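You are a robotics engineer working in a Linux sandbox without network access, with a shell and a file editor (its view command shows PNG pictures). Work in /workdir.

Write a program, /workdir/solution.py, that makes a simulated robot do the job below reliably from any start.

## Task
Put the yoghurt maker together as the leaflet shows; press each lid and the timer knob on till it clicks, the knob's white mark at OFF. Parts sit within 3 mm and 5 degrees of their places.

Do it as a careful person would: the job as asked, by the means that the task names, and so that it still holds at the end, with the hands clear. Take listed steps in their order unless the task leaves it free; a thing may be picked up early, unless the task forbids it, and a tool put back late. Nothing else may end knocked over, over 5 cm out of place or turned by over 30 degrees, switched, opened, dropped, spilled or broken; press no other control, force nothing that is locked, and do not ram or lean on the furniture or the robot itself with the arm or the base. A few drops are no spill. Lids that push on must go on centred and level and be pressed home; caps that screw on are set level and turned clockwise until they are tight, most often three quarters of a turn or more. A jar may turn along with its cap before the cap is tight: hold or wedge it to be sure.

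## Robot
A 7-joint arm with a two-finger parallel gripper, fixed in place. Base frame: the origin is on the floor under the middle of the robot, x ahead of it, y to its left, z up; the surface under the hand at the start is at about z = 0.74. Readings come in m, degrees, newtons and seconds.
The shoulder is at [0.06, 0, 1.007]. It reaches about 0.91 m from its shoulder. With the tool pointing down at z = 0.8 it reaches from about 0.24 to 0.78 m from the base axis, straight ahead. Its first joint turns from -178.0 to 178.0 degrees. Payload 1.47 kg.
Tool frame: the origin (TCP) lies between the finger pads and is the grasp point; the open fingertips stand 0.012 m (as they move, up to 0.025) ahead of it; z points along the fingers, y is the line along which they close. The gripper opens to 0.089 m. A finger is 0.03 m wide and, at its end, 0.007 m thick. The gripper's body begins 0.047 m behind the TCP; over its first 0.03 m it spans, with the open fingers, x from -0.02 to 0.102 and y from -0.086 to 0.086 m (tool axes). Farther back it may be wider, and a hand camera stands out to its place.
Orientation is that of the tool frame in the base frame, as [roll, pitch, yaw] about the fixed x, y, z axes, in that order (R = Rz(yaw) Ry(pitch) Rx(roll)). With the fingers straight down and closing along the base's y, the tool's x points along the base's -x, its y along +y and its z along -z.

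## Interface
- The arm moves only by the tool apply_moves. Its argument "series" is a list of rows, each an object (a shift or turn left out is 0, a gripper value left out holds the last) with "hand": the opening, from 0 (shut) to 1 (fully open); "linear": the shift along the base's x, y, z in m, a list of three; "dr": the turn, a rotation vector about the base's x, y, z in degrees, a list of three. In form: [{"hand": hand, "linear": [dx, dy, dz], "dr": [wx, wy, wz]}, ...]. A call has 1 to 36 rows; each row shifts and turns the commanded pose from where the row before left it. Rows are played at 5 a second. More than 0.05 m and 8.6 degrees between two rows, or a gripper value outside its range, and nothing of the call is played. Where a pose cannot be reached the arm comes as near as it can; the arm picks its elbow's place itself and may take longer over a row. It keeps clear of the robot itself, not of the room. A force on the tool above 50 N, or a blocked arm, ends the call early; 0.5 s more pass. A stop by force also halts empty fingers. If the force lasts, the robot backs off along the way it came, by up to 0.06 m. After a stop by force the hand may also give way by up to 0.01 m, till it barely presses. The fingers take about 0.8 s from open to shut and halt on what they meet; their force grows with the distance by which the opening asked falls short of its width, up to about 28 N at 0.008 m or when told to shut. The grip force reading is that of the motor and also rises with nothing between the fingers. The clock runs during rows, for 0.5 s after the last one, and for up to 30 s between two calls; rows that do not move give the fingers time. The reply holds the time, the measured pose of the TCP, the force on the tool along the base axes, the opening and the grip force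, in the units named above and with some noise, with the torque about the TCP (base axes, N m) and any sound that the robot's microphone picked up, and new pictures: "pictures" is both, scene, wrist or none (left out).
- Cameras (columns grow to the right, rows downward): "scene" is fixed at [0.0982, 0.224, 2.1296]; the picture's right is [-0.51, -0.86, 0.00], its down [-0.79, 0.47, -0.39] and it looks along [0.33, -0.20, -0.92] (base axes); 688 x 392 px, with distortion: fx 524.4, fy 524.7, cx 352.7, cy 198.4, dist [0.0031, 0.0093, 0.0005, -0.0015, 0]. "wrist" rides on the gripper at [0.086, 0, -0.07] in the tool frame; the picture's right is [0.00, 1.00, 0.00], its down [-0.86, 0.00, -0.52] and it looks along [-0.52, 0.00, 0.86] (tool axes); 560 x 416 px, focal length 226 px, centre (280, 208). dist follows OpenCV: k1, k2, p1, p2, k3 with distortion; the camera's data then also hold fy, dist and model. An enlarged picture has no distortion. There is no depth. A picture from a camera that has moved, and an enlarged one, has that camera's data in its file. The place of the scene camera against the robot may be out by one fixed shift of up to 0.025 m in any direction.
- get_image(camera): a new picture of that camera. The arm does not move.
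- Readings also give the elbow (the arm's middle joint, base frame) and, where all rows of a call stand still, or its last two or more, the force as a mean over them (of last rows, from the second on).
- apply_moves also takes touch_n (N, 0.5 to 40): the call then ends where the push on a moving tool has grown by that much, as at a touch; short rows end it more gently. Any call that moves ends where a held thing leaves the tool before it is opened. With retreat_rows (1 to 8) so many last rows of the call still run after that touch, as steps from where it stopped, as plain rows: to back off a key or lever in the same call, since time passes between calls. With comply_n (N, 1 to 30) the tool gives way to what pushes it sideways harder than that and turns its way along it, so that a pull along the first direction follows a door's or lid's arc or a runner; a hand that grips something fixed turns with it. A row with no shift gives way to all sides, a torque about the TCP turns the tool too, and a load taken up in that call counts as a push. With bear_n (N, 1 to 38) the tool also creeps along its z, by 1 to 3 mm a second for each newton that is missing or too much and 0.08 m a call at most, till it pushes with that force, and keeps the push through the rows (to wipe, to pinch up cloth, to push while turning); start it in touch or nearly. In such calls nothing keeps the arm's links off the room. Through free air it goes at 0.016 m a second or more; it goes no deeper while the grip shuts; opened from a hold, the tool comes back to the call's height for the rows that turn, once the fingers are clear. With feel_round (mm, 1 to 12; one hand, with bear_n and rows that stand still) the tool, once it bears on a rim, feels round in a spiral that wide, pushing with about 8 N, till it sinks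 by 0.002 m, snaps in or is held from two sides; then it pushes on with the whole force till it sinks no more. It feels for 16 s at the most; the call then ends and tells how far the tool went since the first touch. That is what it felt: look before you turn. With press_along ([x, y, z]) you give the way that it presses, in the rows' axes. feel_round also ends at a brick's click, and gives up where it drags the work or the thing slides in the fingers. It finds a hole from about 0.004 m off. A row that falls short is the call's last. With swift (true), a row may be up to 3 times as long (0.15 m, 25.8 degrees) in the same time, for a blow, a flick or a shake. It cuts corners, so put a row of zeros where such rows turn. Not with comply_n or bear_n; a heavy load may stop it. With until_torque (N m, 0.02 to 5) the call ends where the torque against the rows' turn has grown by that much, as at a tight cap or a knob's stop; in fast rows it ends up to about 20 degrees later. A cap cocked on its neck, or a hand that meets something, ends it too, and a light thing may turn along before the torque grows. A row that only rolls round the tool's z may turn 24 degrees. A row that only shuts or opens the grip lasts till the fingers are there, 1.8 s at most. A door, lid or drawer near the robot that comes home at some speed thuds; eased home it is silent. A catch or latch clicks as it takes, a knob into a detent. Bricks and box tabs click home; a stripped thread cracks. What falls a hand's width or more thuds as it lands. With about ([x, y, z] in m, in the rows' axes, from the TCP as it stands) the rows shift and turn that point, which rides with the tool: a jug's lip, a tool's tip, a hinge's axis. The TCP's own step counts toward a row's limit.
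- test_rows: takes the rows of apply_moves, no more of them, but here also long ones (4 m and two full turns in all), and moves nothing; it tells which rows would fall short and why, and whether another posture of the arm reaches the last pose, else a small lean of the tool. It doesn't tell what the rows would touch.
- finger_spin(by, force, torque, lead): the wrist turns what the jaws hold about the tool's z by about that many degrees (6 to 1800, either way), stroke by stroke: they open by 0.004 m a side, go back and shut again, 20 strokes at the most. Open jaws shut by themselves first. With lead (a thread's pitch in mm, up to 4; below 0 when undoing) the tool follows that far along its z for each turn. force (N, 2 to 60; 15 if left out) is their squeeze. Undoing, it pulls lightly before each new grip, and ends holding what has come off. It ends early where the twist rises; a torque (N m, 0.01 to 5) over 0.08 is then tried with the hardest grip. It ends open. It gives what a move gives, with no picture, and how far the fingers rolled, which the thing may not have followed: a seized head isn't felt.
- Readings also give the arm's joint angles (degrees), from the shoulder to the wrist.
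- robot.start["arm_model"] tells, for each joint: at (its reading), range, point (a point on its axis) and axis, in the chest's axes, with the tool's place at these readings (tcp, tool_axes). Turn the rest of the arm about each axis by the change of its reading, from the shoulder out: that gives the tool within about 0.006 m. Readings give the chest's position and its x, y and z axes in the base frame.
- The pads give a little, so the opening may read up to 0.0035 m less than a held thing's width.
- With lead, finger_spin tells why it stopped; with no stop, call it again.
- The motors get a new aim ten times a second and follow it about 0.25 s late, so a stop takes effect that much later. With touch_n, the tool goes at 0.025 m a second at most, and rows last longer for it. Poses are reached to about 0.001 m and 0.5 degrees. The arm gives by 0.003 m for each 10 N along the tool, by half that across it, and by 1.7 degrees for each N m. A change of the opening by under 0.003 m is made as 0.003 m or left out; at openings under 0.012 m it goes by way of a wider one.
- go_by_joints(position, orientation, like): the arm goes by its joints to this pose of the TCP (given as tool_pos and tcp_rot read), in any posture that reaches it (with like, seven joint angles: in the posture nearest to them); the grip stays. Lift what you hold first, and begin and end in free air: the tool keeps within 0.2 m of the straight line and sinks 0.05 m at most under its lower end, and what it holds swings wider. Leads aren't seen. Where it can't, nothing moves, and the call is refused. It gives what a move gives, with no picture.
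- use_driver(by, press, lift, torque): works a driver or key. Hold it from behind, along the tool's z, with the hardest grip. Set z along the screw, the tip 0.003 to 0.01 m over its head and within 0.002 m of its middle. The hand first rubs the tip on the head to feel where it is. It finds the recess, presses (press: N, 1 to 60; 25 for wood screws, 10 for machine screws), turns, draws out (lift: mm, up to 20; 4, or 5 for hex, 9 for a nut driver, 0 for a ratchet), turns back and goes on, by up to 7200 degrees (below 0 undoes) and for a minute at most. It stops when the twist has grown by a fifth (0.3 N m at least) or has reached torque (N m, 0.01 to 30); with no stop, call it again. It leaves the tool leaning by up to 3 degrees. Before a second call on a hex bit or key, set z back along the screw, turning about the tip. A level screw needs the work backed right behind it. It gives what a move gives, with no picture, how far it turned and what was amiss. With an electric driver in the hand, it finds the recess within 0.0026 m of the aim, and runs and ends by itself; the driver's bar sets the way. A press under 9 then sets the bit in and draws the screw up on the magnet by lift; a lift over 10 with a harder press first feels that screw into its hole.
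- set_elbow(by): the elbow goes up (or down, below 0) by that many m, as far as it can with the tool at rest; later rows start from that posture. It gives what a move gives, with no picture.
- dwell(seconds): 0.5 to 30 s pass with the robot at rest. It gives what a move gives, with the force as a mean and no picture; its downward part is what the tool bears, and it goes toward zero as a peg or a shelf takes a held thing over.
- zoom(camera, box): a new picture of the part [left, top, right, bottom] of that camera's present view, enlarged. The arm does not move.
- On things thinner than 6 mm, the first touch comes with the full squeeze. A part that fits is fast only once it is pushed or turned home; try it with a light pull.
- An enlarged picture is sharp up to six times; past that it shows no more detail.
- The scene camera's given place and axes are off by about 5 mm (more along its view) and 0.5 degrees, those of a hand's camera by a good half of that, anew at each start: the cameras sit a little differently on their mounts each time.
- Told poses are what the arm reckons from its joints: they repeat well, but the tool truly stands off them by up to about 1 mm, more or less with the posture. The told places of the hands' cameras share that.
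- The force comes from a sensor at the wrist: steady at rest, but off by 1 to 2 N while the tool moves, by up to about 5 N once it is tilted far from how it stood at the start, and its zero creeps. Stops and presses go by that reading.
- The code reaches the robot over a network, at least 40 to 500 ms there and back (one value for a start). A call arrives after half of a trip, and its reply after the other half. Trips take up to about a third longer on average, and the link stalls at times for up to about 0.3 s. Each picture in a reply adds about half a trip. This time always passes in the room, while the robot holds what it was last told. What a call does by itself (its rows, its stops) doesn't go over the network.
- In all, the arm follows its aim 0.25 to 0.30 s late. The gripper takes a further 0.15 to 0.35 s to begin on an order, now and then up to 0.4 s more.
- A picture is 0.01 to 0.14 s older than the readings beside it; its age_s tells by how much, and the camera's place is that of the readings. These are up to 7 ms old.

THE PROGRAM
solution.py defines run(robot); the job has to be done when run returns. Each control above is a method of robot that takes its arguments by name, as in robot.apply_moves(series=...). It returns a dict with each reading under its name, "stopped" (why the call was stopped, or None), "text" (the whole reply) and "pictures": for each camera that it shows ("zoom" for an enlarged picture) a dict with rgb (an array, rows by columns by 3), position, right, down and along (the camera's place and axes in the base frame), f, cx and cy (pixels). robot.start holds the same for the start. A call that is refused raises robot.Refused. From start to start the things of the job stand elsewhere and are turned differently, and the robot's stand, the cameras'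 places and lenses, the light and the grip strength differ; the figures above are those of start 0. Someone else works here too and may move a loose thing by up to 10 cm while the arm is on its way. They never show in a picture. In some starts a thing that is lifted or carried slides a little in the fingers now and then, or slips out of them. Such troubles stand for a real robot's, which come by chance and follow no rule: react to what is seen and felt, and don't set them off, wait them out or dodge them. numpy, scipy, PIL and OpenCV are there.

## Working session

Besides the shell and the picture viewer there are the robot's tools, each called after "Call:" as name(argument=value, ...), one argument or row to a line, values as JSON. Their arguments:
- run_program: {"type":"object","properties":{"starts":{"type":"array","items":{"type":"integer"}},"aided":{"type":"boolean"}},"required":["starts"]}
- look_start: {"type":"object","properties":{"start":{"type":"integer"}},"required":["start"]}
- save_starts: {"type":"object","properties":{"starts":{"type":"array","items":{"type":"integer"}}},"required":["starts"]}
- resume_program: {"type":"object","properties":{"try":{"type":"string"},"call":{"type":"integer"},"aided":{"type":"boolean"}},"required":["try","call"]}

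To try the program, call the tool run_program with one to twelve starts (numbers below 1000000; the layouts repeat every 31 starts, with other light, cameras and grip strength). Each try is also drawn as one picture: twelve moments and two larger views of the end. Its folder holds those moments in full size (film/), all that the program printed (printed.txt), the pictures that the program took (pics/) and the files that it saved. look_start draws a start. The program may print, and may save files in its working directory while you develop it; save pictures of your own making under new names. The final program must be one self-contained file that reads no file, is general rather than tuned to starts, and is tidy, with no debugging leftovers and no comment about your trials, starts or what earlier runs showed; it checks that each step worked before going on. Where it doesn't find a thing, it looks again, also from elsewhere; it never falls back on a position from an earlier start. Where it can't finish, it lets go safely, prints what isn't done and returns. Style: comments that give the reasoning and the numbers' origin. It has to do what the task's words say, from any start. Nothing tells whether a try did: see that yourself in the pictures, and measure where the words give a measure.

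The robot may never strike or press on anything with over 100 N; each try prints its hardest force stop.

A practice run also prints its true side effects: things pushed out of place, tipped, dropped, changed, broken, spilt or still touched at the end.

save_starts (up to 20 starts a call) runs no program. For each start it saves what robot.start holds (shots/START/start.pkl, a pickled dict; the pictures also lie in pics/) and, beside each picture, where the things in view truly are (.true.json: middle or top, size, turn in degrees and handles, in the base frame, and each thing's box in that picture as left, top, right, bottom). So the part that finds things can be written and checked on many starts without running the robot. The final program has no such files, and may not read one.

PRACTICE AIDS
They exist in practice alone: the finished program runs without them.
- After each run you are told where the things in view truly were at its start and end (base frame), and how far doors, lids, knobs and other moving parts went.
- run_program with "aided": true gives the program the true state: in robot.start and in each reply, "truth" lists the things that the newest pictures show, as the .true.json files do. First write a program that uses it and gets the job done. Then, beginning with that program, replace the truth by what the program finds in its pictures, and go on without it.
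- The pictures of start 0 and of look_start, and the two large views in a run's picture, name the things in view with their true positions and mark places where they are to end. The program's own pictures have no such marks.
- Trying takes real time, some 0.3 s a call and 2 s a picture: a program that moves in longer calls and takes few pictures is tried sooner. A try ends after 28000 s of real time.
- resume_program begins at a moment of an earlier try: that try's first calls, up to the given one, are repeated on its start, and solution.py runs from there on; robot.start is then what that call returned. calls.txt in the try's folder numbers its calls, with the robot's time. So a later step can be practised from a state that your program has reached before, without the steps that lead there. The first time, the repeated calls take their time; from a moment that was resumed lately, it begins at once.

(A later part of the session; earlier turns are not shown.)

Call:
run_program(
  starts=[0,1,2,4,5,6,8,9,11,13,14,15],
  aided=true,
)

```text
start 0: the program ran to its end; ended at 33 s after 15 calls; force stops 0; side effects: none; picture: runs/005_start0/film.png
truly, at the start (base frame, m): yoghurt maker base middle [0.603, 0.02, 0.773], turned -90.0 degrees; green jar rack middle [0.7, -0.222, 0.78], turned 177.0 degrees; glass yoghurt jar middle [0.359, -0.06, 0.775], turned 26.0 degrees; glass yoghurt jar middle [0.532, -0.21, 0.775], turned -66.0 degrees; glass yoghurt jar middle [0.505, -0.305, 0.775], turned 130.0 degrees; glass yoghurt jar middle [0.509, -0.405, 0.775], turned 99.0 degrees; glass yoghurt jar middle [0.666, -0.487, 0.775], turned 176.0 degrees; clear dome cover middle [0.701, 0.264, 0.789], turned -89.0 degrees; yellow jar lid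 middle [0.374, 0.125, 0.747], turned 45.0 degrees; yellow jar lid middle [0.504, 0.21, 0.747], turned 30.0 degrees; yellow jar lid middle [0.495, 0.345, 0.747], turned 16.0 degrees; yellow jar lid middle [0.534, 0.434, 0.747], turned -77.0 degrees; yellow jar lid middle [0.663, 0.434, 0.747], turned 20.0 degrees; black timer knob middle [0.456, -0.168, 0.749], turned -146.0 degrees
truly, at the end (base frame, m): yoghurt maker base middle [0.603, 0.02, 0.773], turned -90.0 degrees; green jar rack middle [0.7, -0.222, 0.78], turned 177.0 degrees; glass yoghurt jar middle [0.359, -0.06, 0.775], turned 26.0 degrees; glass yoghurt jar middle [0.532, -0.21, 0.775], turned -66.0 degrees; glass yoghurt jar middle [0.505, -0.305, 0.775], turned 130.0 degrees; glass yoghurt jar middle [0.509, -0.405, 0.775], turned 99.0 degrees; glass yoghurt jar middle [0.666, -0.487, 0.775], turned 176.0 degrees; clear dome cover middle [0.701, 0.264, 0.789], turned -89.0 degrees; yellow jar lid middle [0.374, 0.125, 0.747], turned 45.0 degrees; yellow jar lid middle [0.504, 0.21, 0.747], turned 30.0 degrees; yellow jar lid middle [0.495, 0.345, 0.747], turned 16.0 degrees; yellow jar lid middle [0.534, 0.434, 0.747], turned -77.0 degrees; yellow jar lid middle [0.663, 0.434, 0.747], turned 20.0 degrees; leaflet middle [0.929, 0.02, 0.873], turned -90.0 degrees
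[array([-14.33,  -0.38], dtype=float32), array([-14.79,  -0.55], dtype=float32), array([-15.71,  -0.71], dtype=float32)]
[628.5  19.  740. ] -179.5
[629.54  19.76 739.54] 179.89728265586822 [-0.87 -0.23 -4.12] [0.08 0.33 0.16]

start 1: the program crashed; ended at 33 s after 15 calls; force stops 0; side effects: none; picture: runs/005_start1/film.png
truly, at the start (base frame, m): yoghurt maker base middle [0.632, -0.058, 0.773], turned -77.0 degrees; green jar rack middle [0.804, -0.412, 0.78], turned 161.0 degrees; glass yoghurt jar middle [0.409, -0.022, 0.775], turned 104.0 degrees; glass yoghurt jar middle [0.572, -0.275, 0.775], turned -84.0 degrees; glass yoghurt jar middle [0.366, -0.405, 0.775], turned -51.0 degrees; glass yoghurt jar middle [0.536, -0.521, 0.775], turned -107.0 degrees; glass yoghurt jar middle [0.463, -0.3, 0.775], turned -175.0 degrees; clear dome cover middle [0.635, 0.224, 0.789], turned -92.0 degrees; yellow jar lid middle [0.381, 0.07, 0.747], turned 174.0 degrees; yellow jar lid middle [0.4, 0.179, 0.747], turned 81.0 degrees; yellow jar lid middle [0.409, 0.32, 0.747], turned -96.0 degrees; yellow jar lid middle [0.581, 0.386, 0.747], turned 176.0 degrees; yellow jar lid middle [0.693, 0.383, 0.747], turned -97.0 degrees; black timer knob middle [0.426, -0.156, 0.749], turned 167.0 degrees
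truly, at the end (base frame, m): yoghurt maker base middle [0.632, -0.058, 0.773], turned -77.0 degrees; green jar rack middle [0.804, -0.412, 0.78], turned 161.0 degrees; glass yoghurt jar middle [0.409, -0.022, 0.775], turned 104.0 degrees; glass yoghurt jar middle [0.572, -0.275, 0.775], turned -84.0 degrees; glass yoghurt jar middle [0.366, -0.405, 0.775], turned -51.0 degrees; glass yoghurt jar middle [0.536, -0.521, 0.775], turned -107.0 degrees; glass yoghurt jar middle [0.463, -0.3, 0.775], turned -175.0 degrees; clear dome cover middle [0.635, 0.224, 0.789], turned -92.0 degrees; yellow jar lid middle [0.381, 0.07, 0.747], turned 174.0 degrees; yellow jar lid middle [0.4, 0.179, 0.747], turned 81.0 degrees; yellow jar lid middle [0.409, 0.32, 0.747], turned -96.0 degrees; yellow jar lid middle [0.581, 0.386, 0.747], turned 176.0 degrees; yellow jar lid middle [0.693, 0.383, 0.747], turned -97.0 degrees; black timer knob middle [0.426, -0.156, 0.749], turned 167.0 degrees; leaflet middle [0.929, -0.03, 0.873], turned -90.0 degrees
[array([-14.24,  -0.84], dtype=float32), array([-14.32,  -0.93], dtype=float32), array([-14.55,  -0.99], dtype=float32)]
[655.5 -53.  740. ] -166.0
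Traceback (most recent call last):
  File "solution.py", line 838, in run
    j.calibrate(pics); print(j.base[:3,3]*1000,yaw_of(j.base),j.mount[:3]*1000,j.mount[3:])
    ~~~~~~~~~~~^^^^^^
  File "solution.py", line 807, in calibrate
    raise Trouble("the base's rim and dial did not fit their model")
<run_path>.Trouble: the base's rim and dial did not fit their model

start 2: the program ran to its end; ended at 31 s after 15 calls; force stops 0; side effects: none; picture: runs/005_start2/film.png
truly, at the start (base frame, m): yoghurt maker base middle [0.601, 0.03, 0.773], turned -92.0 degrees; green jar rack middle [0.691, -0.236, 0.78], turned -75.0 degrees; glass yoghurt jar middle [0.465, -0.179, 0.775], turned 149.0 degrees; glass yoghurt jar middle [0.351, -0.304, 0.775], turned 144.0 degrees; glass yoghurt jar middle [0.361, -0.399, 0.775], turned -124.0 degrees; glass yoghurt jar middle [0.52, -0.335, 0.775], turned -126.0 degrees; glass yoghurt jar middle [0.688, -0.484, 0.775], turned -88.0 degrees; clear dome cover middle [0.678, 0.321, 0.789], turned 0.0 degrees; yellow jar lid middle [0.355, 0.09, 0.747], turned 124.0 degrees; yellow jar lid middle [0.417, 0.224, 0.747], turned 121.0 degrees; yellow jar lid middle [0.366, 0.367, 0.747], turned -32.0 degrees; yellow jar lid middle [0.505, 0.367, 0.747], turned -27.0 degrees; yellow jar lid middle [0.758, 0.495, 0.747], turned -109.0 degrees; black timer knob middle [0.407, -0.028, 0.749], turned -157.0 degrees
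truly, at the end (base frame, m): yoghurt maker base middle [0.601, 0.03, 0.773], turned -92.0 degrees; green jar rack middle [0.691, -0.236, 0.78], turned -75.0 degrees; glass yoghurt jar middle [0.465, -0.179, 0.775], turned 149.0 degrees; glass yoghurt jar middle [0.351, -0.304, 0.775], turned 144.0 degrees; glass yoghurt jar middle [0.361, -0.399, 0.775], turned -124.0 degrees; glass yoghurt jar middle [0.52, -0.335, 0.775], turned -126.0 degrees; glass yoghurt jar middle [0.688, -0.484, 0.775], turned -88.0 degrees; clear dome cover middle [0.678, 0.321, 0.789], turned 0.0 degrees; yellow jar lid middle [0.355, 0.09, 0.747], turned 124.0 degrees; yellow jar lid middle [0.417, 0.224, 0.747], turned 121.0 degrees; yellow jar lid middle [0.366, 0.367, 0.747], turned -32.0 degrees; yellow jar lid middle [0.505, 0.367, 0.747], turned -27.0 degrees; yellow jar lid middle [0.758, 0.495, 0.747], turned -109.0 degrees; black timer knob middle [0.407, -0.028, 0.749], turned -157.0 degrees; leaflet middle [0.924, 0.004, 0.873], turned -91.0 degrees
[array([-14.82,  -0.75], dtype=float32), array([-15.1 ,  -0.67], dtype=float32), array([-15.37,  -0.68], dtype=float32)]
[626.67  30.17 740.  ] 178.0
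[628.01  28.79 739.75] 177.87703522395364 [-0.33  2.08  2.13] [ 0.19  0.24 -0.11]

start 4: the program ran to its end; ended at 32 s after 16 calls; force stops 0; side effects: none; picture: runs/005_start4/film.png
truly, at the start (base frame, m): yoghurt maker base middle [0.603, 0.07, 0.773], turned -90.0 degrees; green jar rack middle [0.673, -0.204, 0.78], turned -84.0 degrees; glass yoghurt jar middle [0.403, 0.188, 0.775], turned 112.0 degrees; glass yoghurt jar middle [0.577, -0.41, 0.775], turned -95.0 degrees; glass yoghurt jar middle [0.439, -0.322, 0.775], turned -165.0 degrees; glass yoghurt jar middle [0.762, -0.45, 0.775], turned -85.0 degrees; glass yoghurt jar middle [0.387, -0.102, 0.775], turned -113.0 degrees; clear dome cover middle [0.705, 0.311, 0.789], turned -94.0 degrees; yellow jar lid middle [0.366, 0.285, 0.747], turned 16.0 degrees; yellow jar lid middle [0.458, 0.31, 0.747], turned -115.0 degrees; yellow jar lid middle [0.42, 0.427, 0.747], turned -105.0 degrees; yellow jar lid middle [0.563, 0.483, 0.747], turned 88.0 degrees; yellow jar lid middle [0.55, 0.604, 0.747], turned -171.0 degrees; black timer knob middle [0.402, 0.069, 0.749], turned -53.0 degrees
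truly, at the end (base frame, m): yoghurt maker base middle [0.603, 0.07, 0.773], turned -90.0 degrees; green jar rack middle [0.673, -0.204, 0.78], turned -84.0 degrees; glass yoghurt jar middle [0.403, 0.188, 0.775], turned 112.0 degrees; glass yoghurt jar middle [0.577, -0.41, 0.775], turned -95.0 degrees; glass yoghurt jar middle [0.439, -0.322, 0.775], turned -165.0 degrees; glass yoghurt jar middle [0.762, -0.45, 0.775], turned -85.0 degrees; glass yoghurt jar middle [0.387, -0.102, 0.775], turned -113.0 degrees; clear dome cover middle [0.705, 0.311, 0.789], turned -94.0 degrees; yellow jar lid middle [0.366, 0.285, 0.747], turned 16.0 degrees; yellow jar lid middle [0.458, 0.31, 0.747], turned -115.0 degrees; yellow jar lid middle [0.42, 0.427, 0.747], turned -105.0 degrees; yellow jar lid middle [0.563, 0.483, 0.747], turned 88.0 degrees; yellow jar lid middle [0.55, 0.604, 0.747], turned -171.0 degrees; black timer knob middle [0.402, 0.069, 0.749], turned -53.0 degrees; leaflet middle [0.929, 0.07, 0.873], turned -90.0 degrees
[array([-13.47,  -1.84], dtype=float32), array([-13.97,  -1.91], dtype=float32), array([-14.62,  -1.9 ], dtype=float32)]
[626.25  71.69 740.  ] -179.0
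[629.9   69.34 740.63] 179.90219466522626 [ 1.75  1.29 -2.75] [0.1  0.34 0.17]

start 5: the program ran to its end; ended at 37 s after 16 calls; force stops 0; side effects: none; picture: runs/005_start5/film.png
truly, at the start (base frame, m): yoghurt maker base middle [0.603, 0.02, 0.773], turned -90.0 degrees; green jar rack middle [0.693, -0.233, 0.78], turned -77.0 degrees; glass yoghurt jar middle [0.345, 0.007, 0.775], turned -142.0 degrees; glass yoghurt jar middle [0.524, -0.312, 0.775], turned -84.0 degrees; glass yoghurt jar middle [0.428, -0.215, 0.775], turned -78.0 degrees; glass yoghurt jar middle [0.407, -0.302, 0.775], turned 42.0 degrees; glass yoghurt jar middle [0.65, -0.44, 0.775], turned -49.0 degrees; clear dome cover middle [0.703, 0.273, 0.789], turned -92.0 degrees; yellow jar lid middle [0.413, 0.213, 0.747], turned -96.0 degrees; yellow jar lid middle [0.52, 0.242, 0.747], turned -91.0 degrees; yellow jar lid middle [0.526, 0.327, 0.747], turned -115.0 degrees; yellow jar lid middle [0.422, 0.447, 0.747], turned 22.0 degrees; yellow jar lid middle [0.698, 0.492, 0.747], turned 147.0 degrees; black timer knob middle [0.428, 0.071, 0.749], turned 96.0 degrees
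truly, at the end (base frame, m): yoghurt maker base middle [0.603, 0.02, 0.773], turned -90.0 degrees; green jar rack middle [0.693, -0.233, 0.78], turned -77.0 degrees; glass yoghurt jar middle [0.345, 0.007, 0.775], turned -142.0 degrees; glass yoghurt jar middle [0.524, -0.312, 0.775], turned -84.0 degrees; glass yoghurt jar middle [0.65, -0.44, 0.775], turned -49.0 degrees; clear dome cover middle [0.703, 0.273, 0.789], turned -92.0 degrees; yellow jar lid middle [0.413, 0.213, 0.747], turned -96.0 degrees; yellow jar lid middle [0.52, 0.242, 0.747], turned -91.0 degrees; yellow jar lid middle [0.526, 0.327, 0.747], turned -115.0 degrees; yellow jar lid middle [0.422, 0.447, 0.747], turned 22.0 degrees; yellow jar lid middle [0.698, 0.492, 0.747], turned 147.0 degrees; black timer knob middle [0.428, 0.071, 0.749], turned 96.0 degrees; leaflet middle [0.929, 0.02, 0.873], turned -90.0 degrees
[array([-4.35, -3.85], dtype=float32), array([-5.03, -3.72], dtype=float32), array([-6.13, -3.71], dtype=float32)]
[628.8  20.8 740. ] 180.0
[630.12  18.98 739.8 ] 179.79755364985238 [0.27 0.6  0.13] [-0.05  0.19 -0.22]

start 6: the program ran to its end; ended at 29 s after 16 calls; force stops 0; side effects: none; picture: runs/005_start6/film.png
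truly, at the start (base frame, m): yoghurt maker base middle [0.599, 0.033, 0.773], turned -89.0 degrees; green jar rack middle [0.682, -0.249, 0.78], turned -83.0 degrees; glass yoghurt jar middle [0.5, -0.173, 0.775], turned 152.0 degrees; glass yoghurt jar middle [0.371, -0.188, 0.775], turned -42.0 degrees; glass yoghurt jar middle [0.486, -0.281, 0.775], turned -76.0 degrees; glass yoghurt jar middle [0.456, -0.399, 0.775], turned -21.0 degrees; glass yoghurt jar middle [0.76, -0.452, 0.775], turned -100.0 degrees; clear dome cover middle [0.703, 0.28, 0.789], turned -86.0 degrees; yellow jar lid middle [0.381, 0.168, 0.747], turned -8.0 degrees; yellow jar lid middle [0.487, 0.191, 0.747], turned 179.0 degrees; yellow jar lid middle [0.288, 0.255, 0.747], turned 119.0 degrees; yellow jar lid middle [0.452, 0.385, 0.747], turned 11.0 degrees; yellow jar lid middle [0.68, 0.449, 0.747], turned -2.0 degrees; black timer knob middle [0.383, 0.013, 0.749], turned 22.0 degrees
truly, at the end (base frame, m): yoghurt maker base middle [0.599, 0.033, 0.773], turned -89.0 degrees; green jar rack middle [0.682, -0.249, 0.78], turned -83.0 degrees; glass yoghurt jar middle [0.5, -0.173, 0.775], turned 152.0 degrees; glass yoghurt jar middle [0.371, -0.188, 0.775], turned -42.0 degrees; glass yoghurt jar middle [0.486, -0.281, 0.775], turned -76.0 degrees; glass yoghurt jar middle [0.456, -0.399, 0.775], turned -21.0 degrees; glass yoghurt jar middle [0.76, -0.452, 0.775], turned -100.0 degrees; clear dome cover middle [0.703, 0.28, 0.789], turned -86.0 degrees; yellow jar lid middle [0.381, 0.168, 0.747], turned -8.0 degrees; yellow jar lid middle [0.487, 0.191, 0.747], turned 179.0 degrees; yellow jar lid middle [0.288, 0.255, 0.747], turned 119.0 degrees; yellow jar lid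 middle [0.452, 0.385, 0.747], turned 11.0 degrees; yellow jar lid middle [0.68, 0.449, 0.747], turned -2.0 degrees; black timer knob middle [0.383, 0.013, 0.749], turned 22.0 degrees; leaflet middle [0.929, 0.02, 0.873], turned -90.0 degrees
[array([-10.83,   0.14], dtype=float32), array([-10.29,   0.12], dtype=float32), array([-10.15,   0.05], dtype=float32)]
[623.25  32.13 740.  ] -179.0
[626.13  32.6  740.51] -179.1588236495944 [0.04 0.97 0.77] [0.3  0.44 0.1 ]

start 8: the program ran to its end; ended at 36 s after 16 calls; force stops 0; side effects: none; picture: runs/005_start8/film.png
truly, at the start (base frame, m): yoghurt maker base middle [0.603, -0.08, 0.773], turned -90.0 degrees; green jar rack middle [0.606, -0.333, 0.78], turned -85.0 degrees; glass yoghurt jar middle [0.393, -0.11, 0.775], turned -17.0 degrees; glass yoghurt jar middle [0.378, -0.219, 0.775], turned -142.0 degrees; glass yoghurt jar middle [0.376, -0.314, 0.775], turned -55.0 degrees; glass yoghurt jar middle [0.447, -0.466, 0.775], turned -131.0 degrees; glass yoghurt jar middle [0.688, -0.562, 0.775], turned 123.0 degrees; clear dome cover middle [0.678, 0.196, 0.789], turned -88.0 degrees; yellow jar lid middle [0.465, 0.095, 0.747], turned -92.0 degrees; yellow jar lid middle [0.492, 0.206, 0.747], turned -111.0 degrees; yellow jar lid middle [0.392, 0.262, 0.747], turned 161.0 degrees; yellow jar lid middle [0.575, 0.381, 0.747], turned -171.0 degrees; yellow jar lid middle [0.817, 0.405, 0.747], turned 47.0 degrees; black timer knob middle [0.397, 0.05, 0.749], turned -73.0 degrees
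truly, at the end (base frame, m): yoghurt maker base middle [0.603, -0.08, 0.773], turned -90.0 degrees; green jar rack middle [0.606, -0.333, 0.78], turned -85.0 degrees; glass yoghurt jar middle [0.393, -0.11, 0.775], turned -17.0 degrees; glass yoghurt jar middle [0.378, -0.219, 0.775], turned -142.0 degrees; glass yoghurt jar middle [0.376, -0.314, 0.775], turned -55.0 degrees; glass yoghurt jar middle [0.447, -0.466, 0.775], turned -131.0 degrees; glass yoghurt jar middle [0.688, -0.562, 0.775], turned 123.0 degrees; clear dome cover middle [0.678, 0.196, 0.789], turned -88.0 degrees; yellow jar lid middle [0.465, 0.095, 0.747], turned -92.0 degrees; yellow jar lid middle [0.492, 0.206, 0.747], turned -111.0 degrees; yellow jar lid middle [0.392, 0.262, 0.747], turned 161.0 degrees; yellow jar lid middle [0.575, 0.381, 0.747], turned -171.0 degrees; yellow jar lid middle [0.817, 0.405, 0.747], turned 47.0 degrees; black timer knob middle [0.397, 0.05, 0.749], turned -73.0 degrees; leaflet middle [0.924, -0.055, 0.873], turned -91.0 degrees
[array([-10.59,  -0.2 ], dtype=float32), array([-10.37,  -0.36], dtype=float32), array([-10.1 ,  -0.48], dtype=float32)]
[632.29 -81.24 740.  ] -179.0
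[629.35 -80.87 740.57] 179.8781433474974 [-3.05  0.7  -2.04] [0.04 0.02 0.2 ]

start 9: the program ran to its end; ended at 33 s after 16 calls; force stops 0; side effects: none; picture: runs/005_start9/film.png
truly, at the start (base frame, m): yoghurt maker base middle [0.656, 0.028, 0.773], turned -87.0 degrees; green jar rack middle [0.664, -0.229, 0.78], turned -84.0 degrees; glass yoghurt jar middle [0.395, -0.31, 0.775], turned -40.0 degrees; glass yoghurt jar middle [0.364, -0.111, 0.775], turned -29.0 degrees; glass yoghurt jar middle [0.504, -0.355, 0.775], turned -4.0 degrees; glass yoghurt jar middle [0.557, -0.485, 0.775], turned -128.0 degrees; glass yoghurt jar middle [0.86, -0.312, 0.775], turned 6.0 degrees; clear dome cover middle [0.69, 0.264, 0.789], turned -90.0 degrees; yellow jar lid middle [0.456, 0.126, 0.747], turned 95.0 degrees; yellow jar lid middle [0.519, 0.258, 0.747], turned 21.0 degrees; yellow jar lid middle [0.438, 0.387, 0.747], turned 110.0 degrees; yellow jar lid middle [0.563, 0.426, 0.747], turned 137.0 degrees; yellow jar lid middle [0.685, 0.446, 0.747], turned 132.0 degrees; black timer knob middle [0.437, -0.044, 0.749], turned -80.0 degrees
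truly, at the end (base frame, m): yoghurt maker base middle [0.656, 0.028, 0.773], turned -87.0 degrees; green jar rack middle [0.664, -0.229, 0.78], turned -84.0 degrees; glass yoghurt jar middle [0.395, -0.31, 0.775], turned -40.0 degrees; glass yoghurt jar middle [0.364, -0.111, 0.775], turned -29.0 degrees; glass yoghurt jar middle [0.504, -0.355, 0.775], turned -4.0 degrees; glass yoghurt jar middle [0.557, -0.485, 0.775], turned -128.0 degrees; glass yoghurt jar middle [0.86, -0.312, 0.775], turned 6.0 degrees; clear dome cover middle [0.69, 0.264, 0.789], turned -90.0 degrees; yellow jar lid middle [0.456, 0.126, 0.747], turned 95.0 degrees; yellow jar lid middle [0.519, 0.258, 0.747], turned 21.0 degrees; yellow jar lid middle [0.438, 0.387, 0.747], turned 110.0 degrees; yellow jar lid middle [0.563, 0.426, 0.747], turned 137.0 degrees; yellow jar lid middle [0.685, 0.446, 0.747], turned 132.0 degrees; black timer knob middle [0.437, -0.044, 0.749], turned -80.0 degrees; leaflet middle [0.929, 0.02, 0.873], turned -90.0 degrees
[array([-18.04,  -0.15], dtype=float32), array([-17.16,  -0.19], dtype=float32), array([-17.25,  -0.32], dtype=float32)]
[681.67  26.5  740.  ] -176.5
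[682.88  28.9  740.66] -177.269948485063 [-1.56 -1.36  1.71] [ 0.18  0.17 -0.19]

start 11: the program ran to its end; ended at 34 s after 15 calls; force stops 0; side effects: none; picture: runs/005_start11/film.png
truly, at the start (base frame, m): yoghurt maker base middle [0.603, 0.02, 0.773], turned -90.0 degrees; green jar rack middle [0.67, -0.227, 0.78], turned -74.0 degrees; glass yoghurt jar middle [0.379, -0.079, 0.775], turned 151.0 degrees; glass yoghurt jar middle [0.495, -0.218, 0.775], turned -172.0 degrees; glass yoghurt jar middle [0.341, -0.208, 0.775], turned -29.0 degrees; glass yoghurt jar middle [0.45, -0.393, 0.775], turned 8.0 degrees; glass yoghurt jar middle [0.567, -0.427, 0.775], turned -31.0 degrees; clear dome cover middle [0.69, 0.264, 0.789], turned -90.0 degrees; yellow jar lid middle [0.521, 0.181, 0.747], turned 80.0 degrees; yellow jar lid middle [0.54, 0.272, 0.747], turned 4.0 degrees; yellow jar lid middle [0.393, 0.235, 0.747], turned 40.0 degrees; yellow jar lid middle [0.507, 0.39, 0.747], turned -116.0 degrees; yellow jar lid middle [0.662, 0.428, 0.747], turned 106.0 degrees; black timer knob middle [0.42, 0.058, 0.749], turned 105.0 degrees
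truly, at the end (base frame, m): yoghurt maker base middle [0.603, 0.02, 0.773], turned -90.0 degrees; green jar rack middle [0.67, -0.227, 0.78], turned -74.0 degrees; glass yoghurt jar middle [0.379, -0.079, 0.775], turned 151.0 degrees; glass yoghurt jar middle [0.495, -0.218, 0.775], turned -172.0 degrees; glass yoghurt jar middle [0.341, -0.208, 0.775], turned -29.0 degrees; glass yoghurt jar middle [0.45, -0.393, 0.775], turned 8.0 degrees; glass yoghurt jar middle [0.567, -0.427, 0.775], turned -31.0 degrees; clear dome cover middle [0.69, 0.264, 0.789], turned -90.0 degrees; yellow jar lid middle [0.521, 0.181, 0.747], turned 80.0 degrees; yellow jar lid middle [0.54, 0.272, 0.747], turned 4.0 degrees; yellow jar lid middle [0.393, 0.235, 0.747], turned 40.0 degrees; yellow jar lid middle [0.507, 0.39, 0.747], turned -116.0 degrees; yellow jar lid middle [0.662, 0.428, 0.747], turned 106.0 degrees; black timer knob middle [0.42, 0.058, 0.749], turned 105.0 degrees; leaflet middle [0.921, -0.006, 0.873], turned -90.0 degrees
[array([-16.28,  -2.24], dtype=float32), array([-16.66,  -2.29], dtype=float32), array([-17.32,  -2.39], dtype=float32)]
[627.71  19.71 740.  ] 180.0
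[629.4   19.65 740.62] 179.9372764155991 [-1.18  1.51 -3.54] [ 0.26  0.51 -0.22]

start 13: the program ran to its end; ended at 30 s after 16 calls; force stops 0; side effects: none; picture: runs/005_start13/film.png
truly, at the start (base frame, m): yoghurt maker base middle [0.672, -0.042, 0.773], turned -91.0 degrees; green jar rack middle [0.758, -0.32, 0.78], turned -4.0 degrees; glass yoghurt jar middle [0.474, -0.092, 0.775], turned -53.0 degrees; glass yoghurt jar middle [0.564, -0.429, 0.775], turned -180.0 degrees; glass yoghurt jar middle [0.711, -0.499, 0.775], turned 161.0 degrees; glass yoghurt jar middle [0.379, -0.252, 0.775], turned 69.0 degrees; glass yoghurt jar middle [0.584, -0.343, 0.775], turned -150.0 degrees; clear dome cover middle [0.724, 0.222, 0.789], turned -89.0 degrees; yellow jar lid middle [0.478, 0.144, 0.747], turned -95.0 degrees; yellow jar lid middle [0.559, 0.234, 0.747], turned -101.0 degrees; yellow jar lid middle [0.331, 0.203, 0.747], turned 1.0 degrees; yellow jar lid middle [0.47, 0.377, 0.747], turned 179.0 degrees; yellow jar lid middle [0.691, 0.444, 0.747], turned 177.0 degrees; black timer knob middle [0.56, -0.19, 0.749], turned -131.0 degrees
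truly, at the end (base frame, m): yoghurt maker base middle [0.672, -0.042, 0.773], turned -91.0 degrees; green jar rack middle [0.758, -0.32, 0.78], turned -4.0 degrees; glass yoghurt jar middle [0.474, -0.092, 0.775], turned -53.0 degrees; glass yoghurt jar middle [0.564, -0.429, 0.775], turned -180.0 degrees; glass yoghurt jar middle [0.711, -0.499, 0.775], turned 161.0 degrees; glass yoghurt jar middle [0.379, -0.252, 0.775], turned 69.0 degrees; glass yoghurt jar middle [0.584, -0.343, 0.775], turned -150.0 degrees; clear dome cover middle [0.724, 0.222, 0.789], turned -89.0 degrees; yellow jar lid middle [0.478, 0.144, 0.747], turned -95.0 degrees; yellow jar lid middle [0.559, 0.234, 0.747], turned -101.0 degrees; yellow jar lid middle [0.331, 0.203, 0.747], turned 1.0 degrees; yellow jar lid middle [0.47, 0.377, 0.747], turned 179.0 degrees; yellow jar lid middle [0.691, 0.444, 0.747], turned 177.0 degrees; black timer knob middle [0.56, -0.19, 0.749], turned -131.0 degrees; leaflet middle [0.979, -0.03, 0.873], turned -90.0 degrees
[array([-10.18,  -0.1 ], dtype=float32), array([-10.4,  -0.2], dtype=float32), array([-11.06,  -0.39], dtype=float32)]
[696.   -39.94 740.  ] 178.99999999999997
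[698.66 -41.32 740.21] 179.37077785272342 [ 0.5   1.28 -4.62] [ 0.01  0.2  -0.23]

start 14: the program ran to its end; ended at 30 s after 16 calls; force stops 0; side effects: none; picture: runs/005_start14/film.png
truly, at the start (base frame, m): yoghurt maker base middle [0.642, 0.022, 0.773], turned -89.0 degrees; green jar rack middle [0.69, -0.22, 0.78], turned -75.0 degrees; glass yoghurt jar middle [0.515, -0.232, 0.775], turned 113.0 degrees; glass yoghurt jar middle [0.415, -0.328, 0.775], turned 18.0 degrees; glass yoghurt jar middle [0.509, -0.148, 0.775], turned 76.0 degrees; glass yoghurt jar middle [0.605, -0.431, 0.775], turned 9.0 degrees; glass yoghurt jar middle [0.767, -0.446, 0.775], turned 69.0 degrees; clear dome cover middle [0.684, 0.255, 0.789], turned -90.0 degrees; yellow jar lid middle [0.423, 0.078, 0.747], turned -84.0 degrees; yellow jar lid middle [0.457, 0.216, 0.747], turned -34.0 degrees; yellow jar lid middle [0.367, 0.316, 0.747], turned -154.0 degrees; yellow jar lid middle [0.561, 0.421, 0.747], turned -126.0 degrees; yellow jar lid middle [0.761, 0.429, 0.747], turned -121.0 degrees; black timer knob middle [0.363, -0.081, 0.749], turned 98.0 degrees
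truly, at the end (base frame, m): yoghurt maker base middle [0.642, 0.022, 0.773], turned -89.0 degrees; green jar rack middle [0.69, -0.22, 0.78], turned -75.0 degrees; glass yoghurt jar middle [0.515, -0.232, 0.775], turned 113.0 degrees; glass yoghurt jar middle [0.415, -0.328, 0.775], turned 18.0 degrees; glass yoghurt jar middle [0.509, -0.148, 0.775], turned 76.0 degrees; glass yoghurt jar middle [0.605, -0.431, 0.775], turned 9.0 degrees; glass yoghurt jar middle [0.767, -0.446, 0.775], turned 69.0 degrees; clear dome cover middle [0.684, 0.255, 0.789], turned -90.0 degrees; yellow jar lid middle [0.423, 0.078, 0.747], turned -84.0 degrees; yellow jar lid middle [0.457, 0.216, 0.747], turned -34.0 degrees; yellow jar lid middle [0.367, 0.316, 0.747], turned -154.0 degrees; yellow jar lid middle [0.561, 0.421, 0.747], turned -126.0 degrees; yellow jar lid middle [0.761, 0.429, 0.747], turned -121.0 degrees; leaflet middle [0.929, 0.02, 0.873], turned -90.0 degrees
[array([-13.03,  -0.23], dtype=float32), array([-13.79,  -0.34], dtype=float32), array([-15.  ,  -0.47], dtype=float32)]
[666.8  24.  740. ] -179.5
[669.3   22.71 740.15] -179.54204282552806 [ 1.45 -0.85 -1.25] [-0.16  0.11 -0.23]

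start 15: the program ran to its end; ended at 30 s after 16 calls; force stops 0; side effects: none; picture: runs/005_start15/film.png
truly, at the start (base frame, m): yoghurt maker base middle [0.603, 0.12, 0.773], turned -90.0 degrees; green jar rack middle [0.69, -0.12, 0.78], turned -75.0 degrees; glass yoghurt jar middle [0.289, -0.178, 0.775], turned -122.0 degrees; glass yoghurt jar middle [0.476, -0.049, 0.775], turned 173.0 degrees; glass yoghurt jar middle [0.504, -0.162, 0.775], turned -17.0 degrees; glass yoghurt jar middle [0.39, -0.279, 0.775], turned 159.0 degrees; glass yoghurt jar middle [0.652, -0.333, 0.775], turned -141.0 degrees; clear dome cover middle [0.696, 0.363, 0.789], turned -93.0 degrees; yellow jar lid middle [0.367, 0.366, 0.747], turned 110.0 degrees; yellow jar lid middle [0.529, 0.295, 0.747], turned -111.0 degrees; yellow jar lid middle [0.492, 0.442, 0.747], turned 130.0 degrees; yellow jar lid middle [0.507, 0.54, 0.747], turned 121.0 degrees; yellow jar lid middle [0.635, 0.551, 0.747], turned -174.0 degrees; black timer knob middle [0.346, 0.111, 0.749], turned 73.0 degrees
truly, at the end (base frame, m): yoghurt maker base middle [0.603, 0.12, 0.773], turned -90.0 degrees; green jar rack middle [0.69, -0.12, 0.78], turned -75.0 degrees; glass yoghurt jar middle [0.289, -0.178, 0.775], turned -122.0 degrees; glass yoghurt jar middle [0.476, -0.049, 0.775], turned 173.0 degrees; glass yoghurt jar middle [0.504, -0.162, 0.775], turned -17.0 degrees; glass yoghurt jar middle [0.39, -0.279, 0.775], turned 159.0 degrees; glass yoghurt jar middle [0.652, -0.333, 0.775], turned -141.0 degrees; clear dome cover middle [0.696, 0.363, 0.789], turned -93.0 degrees; yellow jar lid middle [0.367, 0.366, 0.747], turned 110.0 degrees; yellow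 jar lid middle [0.529, 0.295, 0.747], turned -111.0 degrees; yellow jar lid middle [0.492, 0.442, 0.747], turned 130.0 degrees; yellow jar lid middle [0.635, 0.551, 0.747], turned -174.0 degrees; black timer knob middle [0.346, 0.111, 0.749], turned 73.0 degrees; leaflet middle [0.929, 0.12, 0.873], turned -90.0 degrees
[array([-17.41,  -1.41], dtype=float32), array([-16.87,  -1.48], dtype=float32), array([-16.51,  -1.53], dtype=float32)]
[625. 120. 740.] -179.5
[629.72 119.47 740.13] 179.93741905014684 [ 2.09 -0.23 -5.66] [ 0.09  0.25 -0.  ]
```

```bash
cd /workdir; ls runs; ls runs/*_start1
```

```text
002_start0
003_start0
004_start3
005_start0
005_start1
005_start11
005_start13
005_start14
005_start15
005_start2
005_start4
005_start5
005_start6
005_start8
005_start9
calls.txt
film
film.png
log.txt
pics
printed.txt
rec.pkl
solution.py
```

```bash
cd /workdir && wc -l src/* dev/* && cat src/a_head.py
```

```text
  203 src/a_head.py
  424 src/b_vision.py
  115 src/c_arm.py
   66 src/d_job.py
   23 dev/ba0.py
   27 dev/ba1.py
   42 dev/ba2.py
   42 dev/ba3.py
   44 dev/ba4.py
    2 dev/build.sh
   40 dev/common.py
   24 dev/debug.py
   19 dev/lib.py
    2 dev/m3.npy
   13 dev/mont.py
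   58 dev/off.py
   23 dev/prof.py
   12 dev/t_find.py
    6 dev/x_survey.py
 1185 total
"""Puts the yoghurt maker together in the leaflet's order.

The leaflet's steps: 1 base, 2 rack (one hole facing the timer), 3 five jars,
4 five lids, 5 dome, 6 timer knob (mark at OFF).

The hand camera does all the measuring. It is first calibrated on the base.
Parts are found by colour and then located by fitting their outlines, both on
the table and again in the fingers just before they are set in.

Lengths are in metres and angles in degrees. A pose is a 4 x 4 matrix; that of
a part has its origin in the middle of the part's foot and z up its axis.
"""
from dataclasses import dataclass
from functools import cached_property

import cv2
import numpy as np
from scipy import ndimage
from scipy.spatial.transform import Rotation

MM = 0.001
UP = np.array([0.0, 0.0, 1.0])

# ------------------------------------------------------------------ the kit
# All sizes of the kit are measured on the parts, in calibrated close pictures.

TABLE_GUESS = 0.74      # the task's "about"; the calibration measures it

# The base's x axis points from the bowl's middle to the timer's spindle.
RIM_RADIUS, RIM_EDGE = 109.2 * MM, 64.6 * MM
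BOWL_FLOOR = 20 * MM
DOME_LEDGE = 56 * MM
DIAL_HEIGHT = 36 * MM
SPINDLE = np.array([135, 0, 48]) * MM       # its top
# Print on the dial: middle of the ink (x, y) and half its extent, in mm.
DIAL_WORDS = np.array([
    [134.8, -23.6, 2.5, 7.5],       # OFF
    [158.3, -0.1, 2.2, 12.0],       # HOURS
    [143.1, 21.9, 3.0, 5.0],        # 12
    [127.4, 22.0, 3.0, 5.0],        # 10
    [115.2, 11.4, 3.0, 2.0],        # 8
    [112.2, -4.15, 3.0, 2.0],       # 6
]) * MM
OFF_BEARING = -90.0     # of the word OFF, seen from the spindle, in the base's axes

# The rack's x axis points at one of its five holes.
RACK_RADIUS, RACK_TOP = 96.85 * MM, 21.2 * MM
HOLE_CIRCLE, HOLE_RADIUS = 63 * MM, 27.7 * MM
JARS = 5


@dataclass(frozen=True)
class Kind:
    """One kind of loose part."""
    name: str
    count: int
    outline: tuple      # (radius, height) in mm of the round body that is fitted
    solid: tuple        # (radius, top) in mm of the cylinders that the hand must miss
    width: float        # across the place where it is gripped
    tips: float         # height of the fingertips over its foot in that grip


RACK = Kind("rack", 1, (), ((97, 22), (9, 80)), 16 * MM, 48 * MM)
JAR = Kind("jar", JARS, ((24, 0), (26.2, 1), (27, 3), (27, 54), (24.5, 70)),
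           ((27, 70),), 54 * MM, 38 * MM)
LID = Kind("lid", JARS, ((29.5, 0), (29.5, 12.5), (28, 14)),
           ((29.5, 14),), 59 * MM, 3.5 * MM)
DOME = Kind("dome", 1, ((15.5, 74), (15.5, 95), (14.6, 97.1), (12.5, 98)),
            ((103.5, 62), (95, 75), (15.5, 98)), 31 * MM, 79 * MM)
KNOB = Kind("knob", 1, ((14.2, 0), (13.6, 16.5), (13, 18), (11.6, 18.5)),
            ((14.2, 19),), 28 * MM, 4.5 * MM)
KINDS = (RACK, JAR, LID, DOME, KNOB)

# ------------------------------------------------------------------ the robot

SHOULDER = np.array([0.06, 0.0])
FULL_GAP = 88.8 * MM
# The hand camera's nominal place and its right, down and along axes (tool frame).
CAMERA_PLACE = np.array([0.0864, 0.0, -0.0695])
CAMERA_AXES = np.array([[0, 1, 0], [-0.856, 0, -0.517], [-0.517, 0, 0.856]])
CAMERA_AXES = CAMERA_AXES / np.linalg.norm(CAMERA_AXES, axis=1, keepdims=True)


class Trouble(Exception):
    """A step did not work; it may be tried again."""


# ------------------------------------------------------------------ geometry

def wrap(angle, period=360.0):
    return (angle + period / 2) % period - period / 2


def turn(vector):
    return Rotation.from_rotvec(vector, degrees=True).as_matrix()


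def turn_between(new, old):
    return Rotation.from_matrix(new[:3, :3] @ old[:3, :3].T).as_rotvec(degrees=True)


def make_pose(place, axes=None):
    pose = np.eye(4)
    pose[:3, 3] = place
    if axes is not None:
        pose[:3, :3] = axes
    return pose


def upright(place, yaw=0.0):
    return make_pose(place, turn(UP * yaw))


def shifted(pose, shift):
    return make_pose(pose[:3, 3] + shift, pose[:3, :3])


def carry(pose, points):
    """Points given in a pose's own frame, in the frame around it."""
    return np.asarray(points) @ pose[:3, :3].T + pose[:3, 3]


def heading(vector):
    return np.degrees(np.arctan2(vector[1], vector[0]))


def yaw_of(pose):
    return heading(pose[:, 0])


def lean_of(pose):
    return np.degrees(np.arccos(min(1.0, abs(pose[2, 2]))))


def apart(a, b):
    """Horizontal distance between two poses."""
    return np.linalg.norm(a[:2, 3] - b[:2, 3])


def bearing(place):
    """Direction of a place as seen from the shoulder."""
    return heading(place[:2] - SHOULDER)


def hand_axes(yaw, tilt=0.0):
    """Fingers down, the camera on the side `yaw`; they lean to that side by `tilt`."""
    return turn(UP * yaw) @ turn([0, -tilt, 0]) @ np.diag([1.0, -1.0, -1.0])


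def circle(count):
    angles = np.arange(count) * 2 * np.pi / count
    return np.stack([np.cos(angles), np.sin(angles), np.zeros(count)], 1)


def least_squares(residuals, start, spread, scale, rounds=5):
    """Gauss-Newton with Cauchy weights of that scale and a prior of that spread."""
    start, spread = np.asarray(start, float), np.asarray(spread, float)
    x, unit = start.copy(), np.eye(len(start))
    for _ in range(rounds):
        r = residuals(x)
        slope = np.stack([residuals(x + e * spread * 1e-3) - r for e in unit], 1) * 1e3
        weight = 1 / (scale ** 2 + r ** 2)
        x -= spread * np.linalg.solve(slope.T @ (slope * weight[:, None]) + unit,
                                      slope.T @ (weight * r) + (x - start) / spread)
    return x


# ------------------------------------------------------------------ the hand's shape

def fingertip(gap):
    """How far the fingertips stand ahead of the TCP.

    They swing on 55 mm links; the curve agrees with touches on the table at
    four openings (12.6 mm when open, 25 mm when nearly shut).
    """
    sideways = (35.5 * MM - (FULL_GAP - gap) / 2) / (55 * MM)
    return -29.6 * MM + 55 * MM * np.sqrt(1 - sideways ** 2)


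def finger_boxes(gap):
    """Boxes (low corner, high corner) round both fingers and their links."""
    tip, half = fingertip(gap) / MM, gap / 2 / MM
    left = [((-15, half, tip - 17), (15, half + 7, tip)),
            ((-15, half, tip - 36), (15, half + 14, tip - 17)),
            ((-19, half, tip - 50), (19, half + 23, tip - 36)),
            ((-20, half / 2, -100), (20, half + 42, tip - 50))]
    return np.array(left + [np.array(box) * [1, -1, 1] for box in left]) * MM


# Camera, gripper body and wrist, generously; the task gives the camera's side.
BODY_BOXES = np.array([((20, -50, -125), (102, 50, -52)),
                       ((-40, -55, -160), (40, 55, -72)),
                       ((-48, -48, -300), (48, 48, -160)),
                       ((-125, -75, -300), (0, 75, -195))]) * MM


def box_points(box, spacing):
    """A lattice over a box's faces."""
    lines = [np.linspace(a, b, int(abs(b - a) / spacing) + 2) for a, b in zip(*box)]
    points = np.stack(np.meshgrid(*lines), -1).reshape(-1, 3)
    return points[((points == box[0]) | (points == box[1])).any(1)]
```

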